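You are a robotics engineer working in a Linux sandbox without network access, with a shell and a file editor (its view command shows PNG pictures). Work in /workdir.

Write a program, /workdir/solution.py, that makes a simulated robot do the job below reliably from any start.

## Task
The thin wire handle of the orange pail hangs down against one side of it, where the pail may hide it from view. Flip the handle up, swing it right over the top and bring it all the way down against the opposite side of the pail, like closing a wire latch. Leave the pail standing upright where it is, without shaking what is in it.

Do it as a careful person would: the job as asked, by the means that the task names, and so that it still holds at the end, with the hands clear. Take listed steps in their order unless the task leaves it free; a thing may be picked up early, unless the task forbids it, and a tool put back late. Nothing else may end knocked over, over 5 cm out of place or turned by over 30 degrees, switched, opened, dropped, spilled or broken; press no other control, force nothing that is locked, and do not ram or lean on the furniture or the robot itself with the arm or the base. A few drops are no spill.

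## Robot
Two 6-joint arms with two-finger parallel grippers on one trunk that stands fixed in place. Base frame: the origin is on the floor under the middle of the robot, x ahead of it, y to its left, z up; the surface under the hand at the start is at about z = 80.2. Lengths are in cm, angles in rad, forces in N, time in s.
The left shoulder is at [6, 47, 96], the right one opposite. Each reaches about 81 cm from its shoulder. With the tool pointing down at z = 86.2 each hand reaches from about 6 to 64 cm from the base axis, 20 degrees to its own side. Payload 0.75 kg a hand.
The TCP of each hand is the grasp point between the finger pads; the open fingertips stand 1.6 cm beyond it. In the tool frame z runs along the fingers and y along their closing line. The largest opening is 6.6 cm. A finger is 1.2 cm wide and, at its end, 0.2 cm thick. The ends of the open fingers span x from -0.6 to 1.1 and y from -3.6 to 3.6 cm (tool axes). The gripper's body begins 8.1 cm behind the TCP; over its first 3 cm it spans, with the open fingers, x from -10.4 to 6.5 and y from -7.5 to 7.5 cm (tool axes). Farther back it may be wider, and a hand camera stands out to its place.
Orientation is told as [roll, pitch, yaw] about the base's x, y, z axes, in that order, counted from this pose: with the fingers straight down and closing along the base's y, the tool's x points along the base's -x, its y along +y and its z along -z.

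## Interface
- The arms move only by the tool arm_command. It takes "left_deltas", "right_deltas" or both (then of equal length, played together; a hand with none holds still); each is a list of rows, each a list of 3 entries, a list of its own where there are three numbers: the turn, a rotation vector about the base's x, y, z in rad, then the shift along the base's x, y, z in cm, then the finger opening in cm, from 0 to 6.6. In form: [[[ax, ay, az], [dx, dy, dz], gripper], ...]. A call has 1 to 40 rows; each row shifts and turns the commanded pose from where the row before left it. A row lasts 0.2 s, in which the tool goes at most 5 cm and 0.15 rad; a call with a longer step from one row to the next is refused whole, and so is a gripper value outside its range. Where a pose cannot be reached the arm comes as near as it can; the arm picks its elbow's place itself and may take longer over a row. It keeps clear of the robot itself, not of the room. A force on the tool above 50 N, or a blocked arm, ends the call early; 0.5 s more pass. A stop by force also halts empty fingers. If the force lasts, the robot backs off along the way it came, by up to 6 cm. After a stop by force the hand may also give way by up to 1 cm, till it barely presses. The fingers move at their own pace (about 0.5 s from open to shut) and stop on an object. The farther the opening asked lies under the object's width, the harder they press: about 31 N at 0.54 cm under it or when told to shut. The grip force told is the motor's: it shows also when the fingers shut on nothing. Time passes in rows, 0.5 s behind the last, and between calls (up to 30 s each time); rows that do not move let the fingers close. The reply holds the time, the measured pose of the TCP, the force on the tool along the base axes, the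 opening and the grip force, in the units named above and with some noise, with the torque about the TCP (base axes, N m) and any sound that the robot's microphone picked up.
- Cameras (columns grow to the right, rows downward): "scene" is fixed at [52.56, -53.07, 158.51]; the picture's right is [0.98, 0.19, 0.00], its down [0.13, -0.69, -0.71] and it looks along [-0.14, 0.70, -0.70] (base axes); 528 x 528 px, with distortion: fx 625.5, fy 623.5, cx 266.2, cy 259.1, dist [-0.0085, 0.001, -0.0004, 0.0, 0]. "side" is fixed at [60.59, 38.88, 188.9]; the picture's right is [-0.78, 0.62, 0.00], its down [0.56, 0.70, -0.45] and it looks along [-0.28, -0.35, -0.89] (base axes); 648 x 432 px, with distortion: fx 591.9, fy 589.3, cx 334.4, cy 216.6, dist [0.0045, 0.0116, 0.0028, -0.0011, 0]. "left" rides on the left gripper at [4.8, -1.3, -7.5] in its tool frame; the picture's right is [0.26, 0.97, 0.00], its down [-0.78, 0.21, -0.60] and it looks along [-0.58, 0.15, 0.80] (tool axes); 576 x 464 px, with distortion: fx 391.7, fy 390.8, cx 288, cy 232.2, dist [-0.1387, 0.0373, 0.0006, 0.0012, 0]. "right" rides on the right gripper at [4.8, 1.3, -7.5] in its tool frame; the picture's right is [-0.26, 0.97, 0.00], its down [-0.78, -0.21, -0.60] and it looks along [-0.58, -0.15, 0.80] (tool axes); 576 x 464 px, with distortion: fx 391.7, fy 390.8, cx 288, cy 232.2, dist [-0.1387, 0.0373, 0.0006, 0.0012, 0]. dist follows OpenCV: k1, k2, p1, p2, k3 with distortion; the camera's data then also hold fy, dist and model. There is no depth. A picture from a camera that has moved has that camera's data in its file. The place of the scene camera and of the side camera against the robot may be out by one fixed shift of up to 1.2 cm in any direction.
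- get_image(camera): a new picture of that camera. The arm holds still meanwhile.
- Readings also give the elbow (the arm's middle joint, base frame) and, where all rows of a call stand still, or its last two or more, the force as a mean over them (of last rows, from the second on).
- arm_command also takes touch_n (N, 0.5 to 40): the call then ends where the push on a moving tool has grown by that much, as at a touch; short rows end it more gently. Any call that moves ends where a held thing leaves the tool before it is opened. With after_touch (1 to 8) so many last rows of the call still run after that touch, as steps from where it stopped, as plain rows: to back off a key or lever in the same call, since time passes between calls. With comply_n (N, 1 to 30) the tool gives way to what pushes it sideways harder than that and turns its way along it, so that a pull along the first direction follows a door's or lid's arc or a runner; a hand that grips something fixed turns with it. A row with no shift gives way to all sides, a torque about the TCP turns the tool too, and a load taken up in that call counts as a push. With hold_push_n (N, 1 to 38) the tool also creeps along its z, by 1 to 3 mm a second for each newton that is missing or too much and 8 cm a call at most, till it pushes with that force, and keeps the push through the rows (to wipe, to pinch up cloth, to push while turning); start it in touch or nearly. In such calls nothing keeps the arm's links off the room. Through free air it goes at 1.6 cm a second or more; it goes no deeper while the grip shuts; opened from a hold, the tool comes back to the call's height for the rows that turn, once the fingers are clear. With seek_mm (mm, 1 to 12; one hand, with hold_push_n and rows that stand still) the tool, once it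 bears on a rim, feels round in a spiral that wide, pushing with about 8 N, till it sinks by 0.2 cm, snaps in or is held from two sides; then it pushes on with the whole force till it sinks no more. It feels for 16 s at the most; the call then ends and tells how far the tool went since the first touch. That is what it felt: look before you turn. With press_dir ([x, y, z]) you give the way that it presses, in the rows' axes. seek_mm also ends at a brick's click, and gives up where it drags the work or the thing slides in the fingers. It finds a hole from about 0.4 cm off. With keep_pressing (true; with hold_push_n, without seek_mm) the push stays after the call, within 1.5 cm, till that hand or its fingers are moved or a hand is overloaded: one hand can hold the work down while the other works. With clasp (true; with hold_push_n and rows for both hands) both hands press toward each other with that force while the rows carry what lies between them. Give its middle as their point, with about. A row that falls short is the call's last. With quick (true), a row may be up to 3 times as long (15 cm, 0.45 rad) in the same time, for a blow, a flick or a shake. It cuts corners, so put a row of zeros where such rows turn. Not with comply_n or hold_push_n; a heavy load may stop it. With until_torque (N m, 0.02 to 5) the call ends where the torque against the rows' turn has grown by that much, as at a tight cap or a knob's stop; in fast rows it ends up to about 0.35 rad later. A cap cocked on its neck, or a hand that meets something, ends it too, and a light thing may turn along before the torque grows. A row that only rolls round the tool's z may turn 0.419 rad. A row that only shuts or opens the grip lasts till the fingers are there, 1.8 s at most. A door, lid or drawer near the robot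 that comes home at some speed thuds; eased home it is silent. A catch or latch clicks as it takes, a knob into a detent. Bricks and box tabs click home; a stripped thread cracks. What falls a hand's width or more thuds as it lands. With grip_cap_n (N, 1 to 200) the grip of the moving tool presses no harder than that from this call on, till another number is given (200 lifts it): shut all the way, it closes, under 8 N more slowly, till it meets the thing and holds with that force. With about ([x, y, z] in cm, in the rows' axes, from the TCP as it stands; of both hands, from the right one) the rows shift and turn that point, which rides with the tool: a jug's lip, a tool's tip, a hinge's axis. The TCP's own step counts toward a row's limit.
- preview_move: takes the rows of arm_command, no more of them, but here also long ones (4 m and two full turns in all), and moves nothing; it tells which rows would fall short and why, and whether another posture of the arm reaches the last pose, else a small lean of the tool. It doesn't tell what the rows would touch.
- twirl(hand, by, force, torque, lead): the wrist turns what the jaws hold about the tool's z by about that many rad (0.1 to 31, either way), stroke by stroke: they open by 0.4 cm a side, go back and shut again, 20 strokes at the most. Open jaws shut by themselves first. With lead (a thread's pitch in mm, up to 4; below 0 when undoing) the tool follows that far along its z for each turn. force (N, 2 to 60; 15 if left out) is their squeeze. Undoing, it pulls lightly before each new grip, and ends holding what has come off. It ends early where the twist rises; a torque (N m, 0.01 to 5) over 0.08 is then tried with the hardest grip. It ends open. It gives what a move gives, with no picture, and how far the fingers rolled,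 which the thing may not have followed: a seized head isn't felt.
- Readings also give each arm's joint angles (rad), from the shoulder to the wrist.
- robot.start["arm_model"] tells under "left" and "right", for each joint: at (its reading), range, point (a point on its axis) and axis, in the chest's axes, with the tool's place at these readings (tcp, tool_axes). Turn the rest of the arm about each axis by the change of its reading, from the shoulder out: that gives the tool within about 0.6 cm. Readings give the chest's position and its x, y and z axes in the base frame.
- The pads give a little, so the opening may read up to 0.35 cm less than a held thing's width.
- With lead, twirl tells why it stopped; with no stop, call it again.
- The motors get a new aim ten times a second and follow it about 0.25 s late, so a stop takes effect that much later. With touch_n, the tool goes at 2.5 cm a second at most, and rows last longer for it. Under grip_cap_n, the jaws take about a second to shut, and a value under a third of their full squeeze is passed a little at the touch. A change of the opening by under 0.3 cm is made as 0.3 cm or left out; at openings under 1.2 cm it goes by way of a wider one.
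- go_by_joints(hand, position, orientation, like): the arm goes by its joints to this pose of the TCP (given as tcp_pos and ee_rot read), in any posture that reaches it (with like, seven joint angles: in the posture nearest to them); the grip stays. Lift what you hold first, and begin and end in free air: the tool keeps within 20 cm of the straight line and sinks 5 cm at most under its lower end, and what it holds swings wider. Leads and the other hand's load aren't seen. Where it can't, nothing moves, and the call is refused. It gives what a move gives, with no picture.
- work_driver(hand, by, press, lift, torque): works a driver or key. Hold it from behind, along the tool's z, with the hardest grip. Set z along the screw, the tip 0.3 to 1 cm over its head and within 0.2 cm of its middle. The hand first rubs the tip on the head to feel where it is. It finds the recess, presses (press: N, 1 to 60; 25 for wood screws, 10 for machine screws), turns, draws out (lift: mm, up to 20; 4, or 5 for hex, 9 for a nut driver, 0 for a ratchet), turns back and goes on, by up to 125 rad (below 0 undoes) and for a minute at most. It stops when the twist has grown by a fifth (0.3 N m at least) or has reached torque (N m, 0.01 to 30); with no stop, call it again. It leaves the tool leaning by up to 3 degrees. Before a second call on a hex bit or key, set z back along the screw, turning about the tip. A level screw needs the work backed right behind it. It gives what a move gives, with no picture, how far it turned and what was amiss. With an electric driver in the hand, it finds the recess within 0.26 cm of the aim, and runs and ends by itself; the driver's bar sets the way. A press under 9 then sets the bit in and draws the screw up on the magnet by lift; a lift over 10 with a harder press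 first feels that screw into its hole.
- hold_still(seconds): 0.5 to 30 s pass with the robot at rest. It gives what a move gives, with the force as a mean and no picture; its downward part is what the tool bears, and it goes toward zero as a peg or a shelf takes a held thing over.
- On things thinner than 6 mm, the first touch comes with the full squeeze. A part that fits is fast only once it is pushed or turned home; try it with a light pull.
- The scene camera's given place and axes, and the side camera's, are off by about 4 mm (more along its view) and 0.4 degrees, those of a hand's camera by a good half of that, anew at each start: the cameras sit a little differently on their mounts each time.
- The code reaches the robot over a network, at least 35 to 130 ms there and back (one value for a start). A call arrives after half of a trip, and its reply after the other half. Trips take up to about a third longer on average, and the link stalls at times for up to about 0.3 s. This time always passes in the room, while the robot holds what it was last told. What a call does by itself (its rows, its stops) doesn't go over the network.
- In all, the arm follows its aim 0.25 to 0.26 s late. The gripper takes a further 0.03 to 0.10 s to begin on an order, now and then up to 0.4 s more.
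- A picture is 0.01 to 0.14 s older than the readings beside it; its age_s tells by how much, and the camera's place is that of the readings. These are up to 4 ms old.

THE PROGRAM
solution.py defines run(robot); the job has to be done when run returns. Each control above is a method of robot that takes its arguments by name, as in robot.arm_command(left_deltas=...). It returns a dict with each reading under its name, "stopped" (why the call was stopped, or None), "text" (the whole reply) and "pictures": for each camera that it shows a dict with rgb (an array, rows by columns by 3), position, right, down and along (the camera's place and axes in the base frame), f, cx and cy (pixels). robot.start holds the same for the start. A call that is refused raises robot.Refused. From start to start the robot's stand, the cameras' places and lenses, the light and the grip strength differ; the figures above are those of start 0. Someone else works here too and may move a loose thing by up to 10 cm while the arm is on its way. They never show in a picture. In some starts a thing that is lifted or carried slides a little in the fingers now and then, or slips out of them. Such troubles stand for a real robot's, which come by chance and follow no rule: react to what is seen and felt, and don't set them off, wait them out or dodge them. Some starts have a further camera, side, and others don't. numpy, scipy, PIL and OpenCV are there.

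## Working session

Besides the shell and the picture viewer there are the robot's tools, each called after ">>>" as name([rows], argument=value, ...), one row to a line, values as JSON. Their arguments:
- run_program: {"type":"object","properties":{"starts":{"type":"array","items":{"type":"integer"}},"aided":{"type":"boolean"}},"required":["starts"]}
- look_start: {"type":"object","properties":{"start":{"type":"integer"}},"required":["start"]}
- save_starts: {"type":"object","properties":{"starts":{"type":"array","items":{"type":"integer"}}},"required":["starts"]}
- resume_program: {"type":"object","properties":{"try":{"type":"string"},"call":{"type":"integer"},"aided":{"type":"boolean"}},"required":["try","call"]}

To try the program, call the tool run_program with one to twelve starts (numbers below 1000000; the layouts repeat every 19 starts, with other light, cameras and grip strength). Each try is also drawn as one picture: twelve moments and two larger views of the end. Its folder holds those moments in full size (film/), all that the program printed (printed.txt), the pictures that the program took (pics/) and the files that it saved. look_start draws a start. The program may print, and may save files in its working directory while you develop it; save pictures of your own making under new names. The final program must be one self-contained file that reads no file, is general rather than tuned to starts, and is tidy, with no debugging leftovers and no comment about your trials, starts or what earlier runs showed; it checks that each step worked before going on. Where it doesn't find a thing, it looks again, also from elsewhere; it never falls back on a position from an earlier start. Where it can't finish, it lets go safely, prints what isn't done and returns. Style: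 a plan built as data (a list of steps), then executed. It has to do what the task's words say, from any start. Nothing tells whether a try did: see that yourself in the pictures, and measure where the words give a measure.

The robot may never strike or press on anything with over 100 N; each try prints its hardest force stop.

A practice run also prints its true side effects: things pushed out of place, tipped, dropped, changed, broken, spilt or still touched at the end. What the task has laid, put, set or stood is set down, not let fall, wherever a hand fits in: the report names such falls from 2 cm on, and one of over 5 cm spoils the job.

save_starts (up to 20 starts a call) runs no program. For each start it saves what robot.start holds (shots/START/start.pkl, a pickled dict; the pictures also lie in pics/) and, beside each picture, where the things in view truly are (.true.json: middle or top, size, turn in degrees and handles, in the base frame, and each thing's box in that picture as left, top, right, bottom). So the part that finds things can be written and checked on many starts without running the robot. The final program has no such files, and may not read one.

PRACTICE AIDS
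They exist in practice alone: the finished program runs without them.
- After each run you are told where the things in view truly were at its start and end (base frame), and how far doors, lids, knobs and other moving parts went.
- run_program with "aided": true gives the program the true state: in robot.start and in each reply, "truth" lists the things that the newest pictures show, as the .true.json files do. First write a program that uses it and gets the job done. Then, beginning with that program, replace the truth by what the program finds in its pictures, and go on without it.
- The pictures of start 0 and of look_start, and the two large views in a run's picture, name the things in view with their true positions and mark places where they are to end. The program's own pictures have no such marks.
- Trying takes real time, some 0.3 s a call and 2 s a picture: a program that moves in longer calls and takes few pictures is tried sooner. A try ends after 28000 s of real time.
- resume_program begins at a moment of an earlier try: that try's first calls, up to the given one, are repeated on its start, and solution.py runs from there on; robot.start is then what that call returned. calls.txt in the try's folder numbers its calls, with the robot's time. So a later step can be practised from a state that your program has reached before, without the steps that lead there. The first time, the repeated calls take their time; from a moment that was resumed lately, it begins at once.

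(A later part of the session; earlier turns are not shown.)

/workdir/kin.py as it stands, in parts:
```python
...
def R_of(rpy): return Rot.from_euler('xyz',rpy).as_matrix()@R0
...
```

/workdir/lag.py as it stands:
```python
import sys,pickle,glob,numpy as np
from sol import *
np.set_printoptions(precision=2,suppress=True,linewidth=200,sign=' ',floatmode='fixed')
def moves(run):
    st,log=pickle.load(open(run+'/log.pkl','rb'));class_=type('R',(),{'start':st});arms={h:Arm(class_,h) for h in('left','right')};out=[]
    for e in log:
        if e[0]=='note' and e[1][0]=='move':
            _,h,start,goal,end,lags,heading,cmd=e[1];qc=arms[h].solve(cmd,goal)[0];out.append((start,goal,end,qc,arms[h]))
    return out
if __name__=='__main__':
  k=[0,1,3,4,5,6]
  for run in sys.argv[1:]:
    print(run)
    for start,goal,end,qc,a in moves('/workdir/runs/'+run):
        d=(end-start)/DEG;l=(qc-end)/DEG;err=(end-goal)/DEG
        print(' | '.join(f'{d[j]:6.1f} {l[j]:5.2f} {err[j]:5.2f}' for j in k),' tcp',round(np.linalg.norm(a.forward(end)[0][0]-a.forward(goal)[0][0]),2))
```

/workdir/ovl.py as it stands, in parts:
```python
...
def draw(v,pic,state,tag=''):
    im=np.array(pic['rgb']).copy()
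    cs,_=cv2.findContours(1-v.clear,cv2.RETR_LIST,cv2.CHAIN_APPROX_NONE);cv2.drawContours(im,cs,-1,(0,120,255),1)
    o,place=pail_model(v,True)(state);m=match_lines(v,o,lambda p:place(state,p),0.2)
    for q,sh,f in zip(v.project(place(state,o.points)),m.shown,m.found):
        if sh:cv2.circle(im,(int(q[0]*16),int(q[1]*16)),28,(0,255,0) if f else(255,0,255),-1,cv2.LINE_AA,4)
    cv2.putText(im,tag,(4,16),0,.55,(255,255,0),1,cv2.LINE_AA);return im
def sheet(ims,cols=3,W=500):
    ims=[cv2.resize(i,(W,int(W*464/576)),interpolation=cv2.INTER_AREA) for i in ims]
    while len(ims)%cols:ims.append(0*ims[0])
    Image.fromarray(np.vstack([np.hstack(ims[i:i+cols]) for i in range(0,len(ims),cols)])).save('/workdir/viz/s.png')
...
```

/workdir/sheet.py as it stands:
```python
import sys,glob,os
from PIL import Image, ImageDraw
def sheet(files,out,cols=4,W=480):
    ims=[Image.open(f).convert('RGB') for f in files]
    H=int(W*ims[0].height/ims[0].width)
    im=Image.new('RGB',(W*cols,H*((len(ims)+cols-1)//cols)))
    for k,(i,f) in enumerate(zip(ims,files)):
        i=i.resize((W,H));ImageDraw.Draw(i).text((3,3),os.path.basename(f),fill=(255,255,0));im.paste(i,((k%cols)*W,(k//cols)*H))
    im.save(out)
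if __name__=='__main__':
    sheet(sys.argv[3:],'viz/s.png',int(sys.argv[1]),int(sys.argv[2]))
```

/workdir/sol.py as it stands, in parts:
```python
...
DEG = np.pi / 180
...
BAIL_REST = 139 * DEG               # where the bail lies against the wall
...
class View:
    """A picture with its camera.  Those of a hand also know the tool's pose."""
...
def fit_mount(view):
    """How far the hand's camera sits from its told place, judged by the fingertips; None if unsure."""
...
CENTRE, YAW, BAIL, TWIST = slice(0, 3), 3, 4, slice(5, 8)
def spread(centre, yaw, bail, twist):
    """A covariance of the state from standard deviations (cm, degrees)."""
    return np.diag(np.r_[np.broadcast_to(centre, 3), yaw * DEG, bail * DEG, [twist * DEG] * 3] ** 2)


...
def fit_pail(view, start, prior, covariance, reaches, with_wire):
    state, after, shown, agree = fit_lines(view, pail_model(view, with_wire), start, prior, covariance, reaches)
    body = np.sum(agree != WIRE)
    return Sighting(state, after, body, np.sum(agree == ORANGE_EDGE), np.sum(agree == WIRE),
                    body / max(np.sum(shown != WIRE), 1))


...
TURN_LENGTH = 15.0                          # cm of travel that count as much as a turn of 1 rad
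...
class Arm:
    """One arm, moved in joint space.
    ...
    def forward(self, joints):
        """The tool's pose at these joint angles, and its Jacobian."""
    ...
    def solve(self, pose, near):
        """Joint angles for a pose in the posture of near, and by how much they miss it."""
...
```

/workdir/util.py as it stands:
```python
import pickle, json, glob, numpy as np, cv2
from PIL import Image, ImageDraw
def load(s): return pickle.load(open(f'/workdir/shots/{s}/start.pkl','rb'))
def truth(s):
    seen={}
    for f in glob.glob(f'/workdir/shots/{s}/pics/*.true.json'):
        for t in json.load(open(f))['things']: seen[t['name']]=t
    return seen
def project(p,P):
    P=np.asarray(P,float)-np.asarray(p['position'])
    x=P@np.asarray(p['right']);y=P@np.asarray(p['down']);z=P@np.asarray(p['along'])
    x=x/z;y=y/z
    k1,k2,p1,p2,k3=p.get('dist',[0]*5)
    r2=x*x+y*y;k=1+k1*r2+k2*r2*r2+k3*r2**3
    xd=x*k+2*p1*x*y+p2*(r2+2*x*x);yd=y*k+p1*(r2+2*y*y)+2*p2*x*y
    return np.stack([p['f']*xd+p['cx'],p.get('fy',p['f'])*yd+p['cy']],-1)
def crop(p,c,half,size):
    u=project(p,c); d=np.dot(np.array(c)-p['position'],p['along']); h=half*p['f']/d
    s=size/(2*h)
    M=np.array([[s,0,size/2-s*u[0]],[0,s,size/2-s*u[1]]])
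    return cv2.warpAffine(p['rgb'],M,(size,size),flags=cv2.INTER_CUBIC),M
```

View /workdir/viz/s.png

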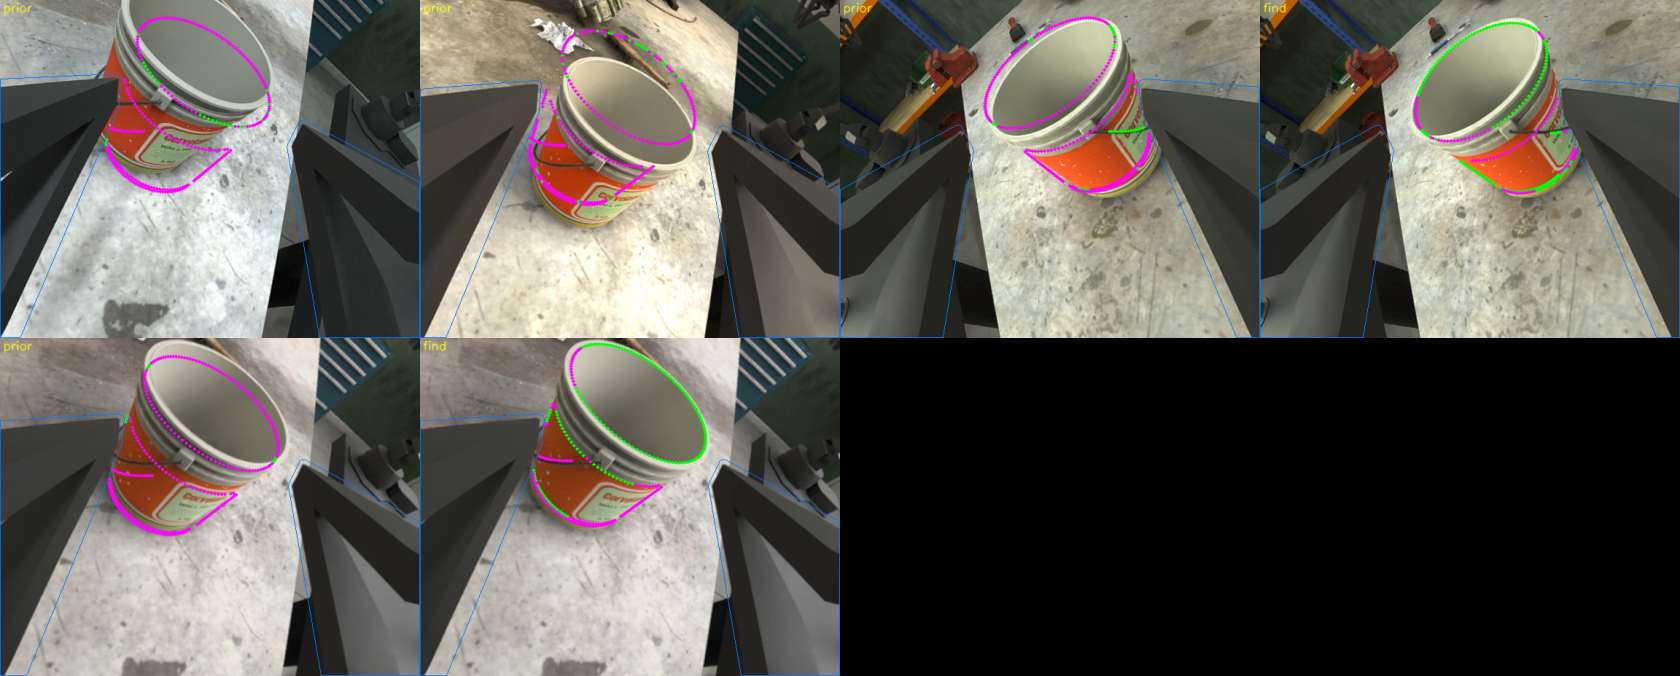

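```bash
cd /workdir && cat > lag2.py <<'E'
import sys,pickle,glob,numpy as np
from sol import *
from scipy.optimize import least_squares
np.set_printoptions(precision=2,suppress=True,linewidth=200)
k=[0,1,3,4,5,6]
for run in sys.argv[1:]:
    st,log=pickle.load(open('/workdir/runs/'+run+'/log.pkl','rb'));C=type('R',(),{'start':st});M=[e[1] for e in log if e[0]=='note' and e[1][0]=='move'];a=Arm(C,M[0][1])
    tw=[e[1][4][5:] for e in log if e[0]=='note' and e[1][0]=='fit']
    D=[]
    for _,h,start,goal,end,lags,heading,cmd in M:
        qc=a.solve(cmd,goal)[0];(t,R),J=a.forward(end);J=J[:,k].copy();J[3:]/=TURN_LENGTH;Ji=np.linalg.inv(J)
        D.append(((end-start)[k]/DEG,(qc-end)[k]/DEG,Ji[:,3:]@R,Ji[:,:3]/DEG))
    def res(x):
        out=[]
        for d,l,A,B in D:
            r=l+A@x[:3]-np.where(d>0,x[3:9],x[9:15]);out.append(r*(np.abs(d)>.3))
        return np.ravel(out)
    s=least_squares(res,np.zeros(15));r=res(s.x).reshape(-1,6)
    print(run,'delta(tool)',s.x[:3],'base at start',a.tool[1]@s.x[:3],'twist',tw[0]/DEG,'\n   up',s.x[3:9],'down',s.x[9:],'rms',np.sqrt((r**2).sum(0)/(r!=0).sum(0)))
    print('   start rot',st[a.name+'_ee_rot'],'first rows',len([e for e in log if e[0]=='arm_command'][0][1][a.name+'_deltas']))
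E
python3 lag2.py 005_start0 006_start1 006_start2 006_start3 006_start6; head -30 runs/005_start0/calls.txt | cut -c1-300;  python3 - <<'E'
import pickle
st,log=pickle.load(open('/workdir/runs/005_start0/log.pkl','rb'))
e=[e for e in log if e[0]=='arm_command'][0];print(e[2]['text']);print(e[1]['right_deltas'][:3])
E
```

```text
005_start0 delta(tool) [ -0.72  -0.49 306.53] base at start [  -0.2    -1.41 -306.53] twist [ 0.03  0.39 -1.51] 
   up [  0.41   0.77  -0.18   1.01   0.1  305.81] down [  0.13  -1.59  -1.39   0.56  -0.28 305.73] rms [0.06 0.18 0.25 0.21 0.21 0.3 ]
   start rot [-0.003, 0.003, 0.0] first rows 27
006_start1 delta(tool) [ -0.04  -0.64 697.87] base at start [  -4.85   -3.42 -697.85] twist [-1.88 -3.6   0.23] 
   up [  0.32   0.5   -0.2    0.74   0.13 697.57] down [  0.02  -1.99  -1.11   0.34  -0.31 697.25] rms [0.06 0.17 0.23 0.16 0.15 0.19]
   start rot [-0.004, 0.007, -0.002] first rows 26
006_start2 delta(tool) [  -0.25   -0.74 -372.79] base at start [  2.86  -2.22 372.77] twist [-1.78 -1.18 -0.11] 
   up [  0.13   0.24   0.02   0.72   0.36 372.66] down [ -0.13  -2.16  -0.92   0.23  -0.03 372.13] rms [0.04 0.17 0.2  0.22 0.14 0.23]
   start rot [0.004, 0.007, 0.002] first rows 26
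006_start3 delta(tool) [   0.38   -0.67 -453.08] base at start [  2.8   -4.74 453.05] twist [0.36 1.64 0.02] 
   up [  0.34   0.96  -0.51   0.86   0.21 452.6 ] down [  0.09  -1.48  -1.64   0.42  -0.25 452.36] rms [0.07 0.14 0.27 0.2  0.21 0.28]
   start rot [0.009, 0.007, 0.002] first rows 25
006_start6 delta(tool) [   0.55   -0.66 -339.18] base at start [  1.82  -4.4  339.15] twist [-1.27  0.18 -0.24] 
   up [  0.43   0.68  -0.29   0.76   0.05 338.89] down [  0.13  -1.86  -1.63   0.38  -0.3  338.61] rms [0.09 0.18 0.31 0.19 0.18 0.28]
   start rot [0.011, 0.007, 0.0] first rows 25
1 0.1 s get_image
2 0.2 s get_image
3 0.4 s get_image
4 0.6 s get_image
5 7.5 s arm_command
6 7.6 s get_image
7 10.1 s arm_command
8 12.6 s arm_command
9 14.2 s arm_command
10 15.4 s arm_command
11 15.5 s get_image
12 17.1 s arm_command
13 17.2 s get_image
14 19.9 s arm_command
15 20.0 s get_image
16 22.1 s arm_command
17 23.1 s arm_command
18 23.2 s get_image
19 25.1 s arm_command
20 26.1 s arm_command
21 26.2 s get_image
22 27.7 s arm_command
23 28.7 s arm_command
24 28.8 s get_image
25 30.3 s arm_command
26 31.3 s arm_command
27 31.4 s get_image
28 32.8 s arm_command
29 34.3 s arm_command
30 34.4 s get_image
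time: 7.5
left_tcp_pos: [30.03, 47.05, 115.72]
left_ee_rot: [0.0, 0.009, 0.0]
left_ft_force: [-1.3, 1.0, -3.0]
left_moment: [-0.06, -0.25, -0.04]
left_opening: 6.6
left_finger_force: 0.0
left_joint angles: [-0.003, -0.337, 0.0, 1.588, 0.0, 1.899, -0.003]
left_elbow: [1.69, 47.01, 126.3]
right_tcp_pos: [53.73, -32.66, 109.82]
right_ee_rot: [-0.818, 1.173, -2.73]
right_ft_force: [6.9, -1.2, 4.5]
right_moment: [-0.04, 0.07, 0.43]
right_opening: 6.6
right_finger_force: 0.1
right_joint angles: [-0.096, 0.258, 0.0, 1.597, 1.363, 1.307, 1.639]
right_elbow: [19.4, -48.3, 123.5]
right joints allow a turn about the tool's z of: [1.396, -4.712]
chest position: [0.02, -0.0, 96.0]
chest axes: [[1.0, 0.0, 0.0], [0.0, 1.0, 0.0], [0.0, 0.0, 1.0]]
[[[-4.602601410862408e-06, 1.436492676890378e-06, 2.0164660640656173e-06], [6.281423197762592e-05, 3.087742984675401e-05, 5.819639329729398e-05], 6.6], [[0.006118436410316731, 0.010945985985940054, -0.010172223138115045], [0.27351366969965696, 0.027329747766708934, -0.24219000579115857], 6.6], [[0.0189628578538274, 0.032953939957429346, -0.03149652765868052], [0.8003544484984779, 0.05801770569696707, -0.706127639399341], 6.6]]
```

```bash
cd /workdir && cat > lag3.py <<'E'
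from lag import *
runs=[moves('/workdir/runs/'+r) for r in('005_start0','006_start1','006_start2','006_start3','006_start6')]
def replay(est):
    E=[]
    for M in runs:
        L=np.zeros((7,2));P=np.tile(np.eye(2)*1.0**2,(7,1,1));last=np.zeros(7,int);ev=np.arange(7)
        for i,(start,goal,end,qc,a) in enumerate(M):
            moved=np.abs(end-start)>.15*DEG;h=np.where(moved,end>start,last);z=(qc-end)/DEG;r=(z-L[ev,h])*moved
            if i>8:E.append(np.linalg.norm(a.forward(end)[1][:3]@(r*DEG)))
            if est[0]=='own':L[ev,h]+=est[1]*r
            elif est[0]=='both':
                L[ev,h]+=est[1]*r;L[ev,1-h]+=est[1]*r*(h==last)*(i>0)
            else:
                P+=est[1]**2*np.ones((2,2))+est[2]**2*np.eye(2);Ph=P[ev,:,h];K=Ph/(Ph[ev,h]+est[3]**2)[:,None]*moved[:,None];L+=K*r[:,None];P-=K[:,:,None]*Ph[:,None]
            last=h
    E=np.array(E);print(est,'rms %.3f p95 %.2f max %.2f'%(np.sqrt((E**2).mean()),np.percentile(E,95),E.max()))
for e in[('own',.8),('own',.6),('both',.8),('both',.6),('kf',.15,.03,.15),('kf',.15,.06,.15),('kf',.1,.05,.15),('kf',.2,.1,.1),('kf',.2,.05,.1),('kf',.1,.1,.15)]:replay(e)
E
python3 lag3.py
cat > t10.py <<'E'
import pickle,glob,time,numpy as np,itertools
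from sol import *
from kin import R_of
from ovl import draw,sheet
np.set_printoptions(precision=2,suppress=True,linewidth=170)
ims=[]
for run in ['006_start4','006_start5','006_start1','006_start2','006_start3','006_start6','005_start0']:
    st,log=pickle.load(open(f'/workdir/runs/{run}/log.pkl','rb'));L=[e for e in log if e[0]!='note']
    k=[i for i,e in enumerate(L) if e[0]=='arm_command'][0];h=L[k+1][1]['camera'];r=L[k][2];pic=L[k+1][2]['pictures'][h]
    b=[x for x in L[k+1][2]['truth'] if x['name']=='wire bail'][0]
    tool=np.array(r[h+'_tcp_pos']),R_of(r[h+'_ee_rot']);m=fit_mount(View(pic,tool));v=View(pic,tool,6.6,np.zeros(3) if m is None else m)
    state=np.r_[b['pivot'],np.arctan2(b['axis'][0],-b['axis'][1]),BAIL_REST,0,0,0];state[:3]+=np.random.default_rng(1).normal(0,.7,3)
    t0=time.time();S=[]
    for a,c in itertools.product(np.arange(-9,10,3)*DEG,repeat=2):
        s=state.copy();s[TWIST]=a*v.axes[0]+c*v.axes[1];S.append(fit_pail(v,s,state,spread(1.5,4,1,4),(1.5,1,.6,.4,.25,.2),False))
    S.sort(key=lambda s:-s.body);print(run,[int(s.body) for s in S[:14]],round(S[0].share,2),S[0].state[:3]-b['pivot'],S[0].state[5:]/DEG,round(time.time()-t0,1))
    ims.append(draw(v,pic,S[0].state,run))
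sheet(ims,4,420)
E
python3 t10.py
```

```text
('own', 0.8) rms 0.304 p95 0.66 max 1.30
('own', 0.6) rms 0.305 p95 0.65 max 1.27
('both', 0.8) rms 0.202 p95 0.38 max 0.62
('both', 0.6) rms 0.197 p95 0.37 max 0.61
('kf', 0.15, 0.03, 0.15) rms 0.188 p95 0.35 max 0.61
('kf', 0.15, 0.06, 0.15) rms 0.194 p95 0.36 max 0.61
('kf', 0.1, 0.05, 0.15) rms 0.198 p95 0.37 max 0.61
('kf', 0.2, 0.1, 0.1) rms 0.205 p95 0.39 max 0.63
('kf', 0.2, 0.05, 0.1) rms 0.196 p95 0.36 max 0.63
('kf', 0.1, 0.1, 0.15) rms 0.225 p95 0.45 max 0.64
006_start4 [143, 143, 143, 143, 143, 86, 80, 70, 62, 58, 53, 52, 50, 47] 0.69 [0.67 1.12 1.48] [-3.24 -4.12  1.54] 2.2
006_start5 [185, 185, 185, 107, 87, 86, 82, 75, 63, 61, 48, 44, 43, 42] 0.67 [-0.52 -1.26 -1.34] [ 3.94  1.85 -2.34] 2.2
006_start1 [195, 195, 195, 195, 195, 195, 194, 192, 113, 106, 105, 96, 79, 70] 0.77 [-0.22  0.31 -0.4 ] [-1.92 -3.59  1.3 ] 2.3
006_start2 [152, 152, 152, 152, 152, 152, 91, 76, 75, 72, 72, 55, 55, 48] 0.58 [0.06 0.11 0.72] [-1.77 -1.19 -0.64] 1.9
006_start3 [184, 184, 184, 184, 184, 184, 126, 114, 104, 85, 72, 56, 53, 51] 0.65 [ 0.1  -0.58 -0.59] [ 0.35  1.58 -0.49] 1.8
006_start6 [203, 203, 203, 203, 203, 128, 118, 117, 114, 107, 104, 98, 77, 69] 0.74 [0.08 0.15 0.46] [-1.27  0.17 -0.55] 2.0
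005_start0 [190, 190, 190, 190, 190, 190, 190, 190, 190, 190, 189, 68, 66, 60] 0.74 [ 0.65 -0.32  0.03] [ 0.04  0.39 -1.61] 2.0
```

View /workdir/viz/s.png

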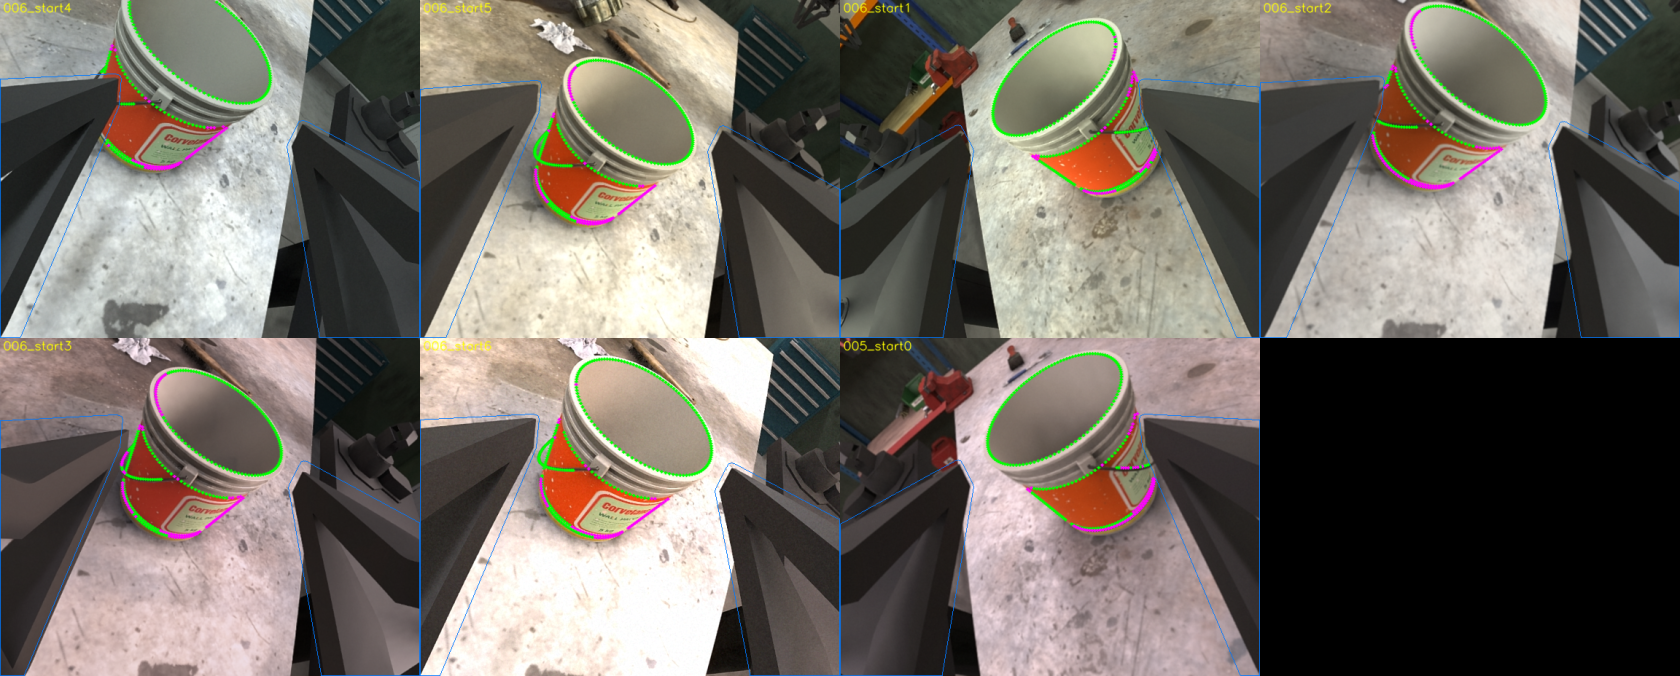

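```bash
cd /workdir && python3 - <<'E'
from util import *
np.set_printoptions(precision=0,suppress=True,linewidth=170)
for s in range(19):
    d=load(s);t=truth(s)['wire bail'];p=d['pictures']['scene']
    print(s,'pail',np.array(t['pivot']),'scene',np.array(p['position']),'px',project(p,t['pivot']),p['rgb'].shape[:2],'side' in d['pictures'],'L',np.array(d['left_tcp_pos']),'R',np.array(d['right_tcp_pos']))
E
python3 sheet.py 4 400 shots/7/pics/*.png
```

```text
0 pail [57. -9. 97.] scene [ 53. -53. 159.] px [372. 378.] (528, 528) True L [ 30.  47. 116.] R [ 25. -14. 121.]
1 pail [ 59. -18.  97.] scene [ 86. -32. 182.] px [226. 407.] (528, 528) True L [ 30.  47. 116.] R [ 30. -29. 121.]
2 pail [55.  9. 97.] scene [ 24. -58. 182.] px [344. 339.] (528, 528) True L [ 30.  47. 116.] R [ 30. -47. 116.]
3 pail [53.  7. 96.] scene [ 74.  35. 167.] px [222. 399.] (528, 528) True L [ 29.  21. 120.] R [ 30. -47. 116.]
4 pail [57. 14. 96.] scene [ 88.  56. 207.] px [228. 398.] (528, 528) True L [ 31.  29. 121.] R [ 30. -47. 116.]
5 pail [52.  9. 96.] scene [ 72.  39. 165.] px [219. 401.] (528, 528) True L [ 29.  20. 120.] R [ 30. -47. 116.]
6 pail [58. 11. 96.] scene [ 89.  31. 168.] px [268. 395.] (528, 528) True L [ 30.  19. 120.] R [ 30. -47. 116.]
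7 pail [55. -7. 96.] scene [-23. -42. 188.] px [414. 316.] (528, 528) True L [ 30.  47. 120.] R [ 26. -14. 120.]
8 pail [51. -1. 97.] scene [ 12.  59. 177.] px [183. 348.] (528, 528) True L [ 30.  47. 116.] R [ 30. -47. 116.]
9 pail [ 57. -13.  97.] scene [ 94.  -2. 179.] px [163. 351.] (528, 528) True L [ 30.  47. 116.] R [ 28. -22. 122.]
10 pail [54.  8. 96.] scene [ 83.  23. 172.] px [300. 396.] (528, 528) True L [ 30.  19. 120.] R [ 30. -47. 116.]
11 pail [ 58. -17.  97.] scene [ 82. -48. 165.] px [308. 394.] (528, 528) True L [ 30.  47. 116.] R [ 27. -23. 122.]
12 pail [56. -9. 96.] scene [ 48. -71. 192.] px [339. 396.] (528, 528) True L [ 30.  47. 116.] R [ 25. -14. 121.]
13 pail [49. -1. 97.] scene [-20.  61. 207.] px [229. 247.] (528, 528) True L [ 30.  47. 116.] R [ 30. -47. 116.]
14 pail [ 58. -14.  96.] scene [ 84. -29. 175.] px [234. 406.] (528, 528) True L [ 30.  47. 119.] R [ 28. -22. 120.]
15 pail [57.  8. 96.] scene [ 20.  52. 154.] px [263. 382.] (528, 528) True L [ 29.  20. 120.] R [ 30. -47. 116.]
16 pail [ 58. -16.  96.] scene [ 88. -23. 178.] px [202. 400.] (528, 528) True L [ 30.  47. 116.] R [ 30. -19. 120.]
17 pail [57.  7. 96.] scene [ 26.  40. 169.] px [146. 389.] (528, 528) True L [ 30.  18. 120.] R [ 30. -47. 116.]
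18 pail [ 57. -16.  97.] scene [ 78. -42. 170.] px [295. 401.] (528, 528) True L [ 30.  47. 116.] R [ 29. -21. 121.]
```

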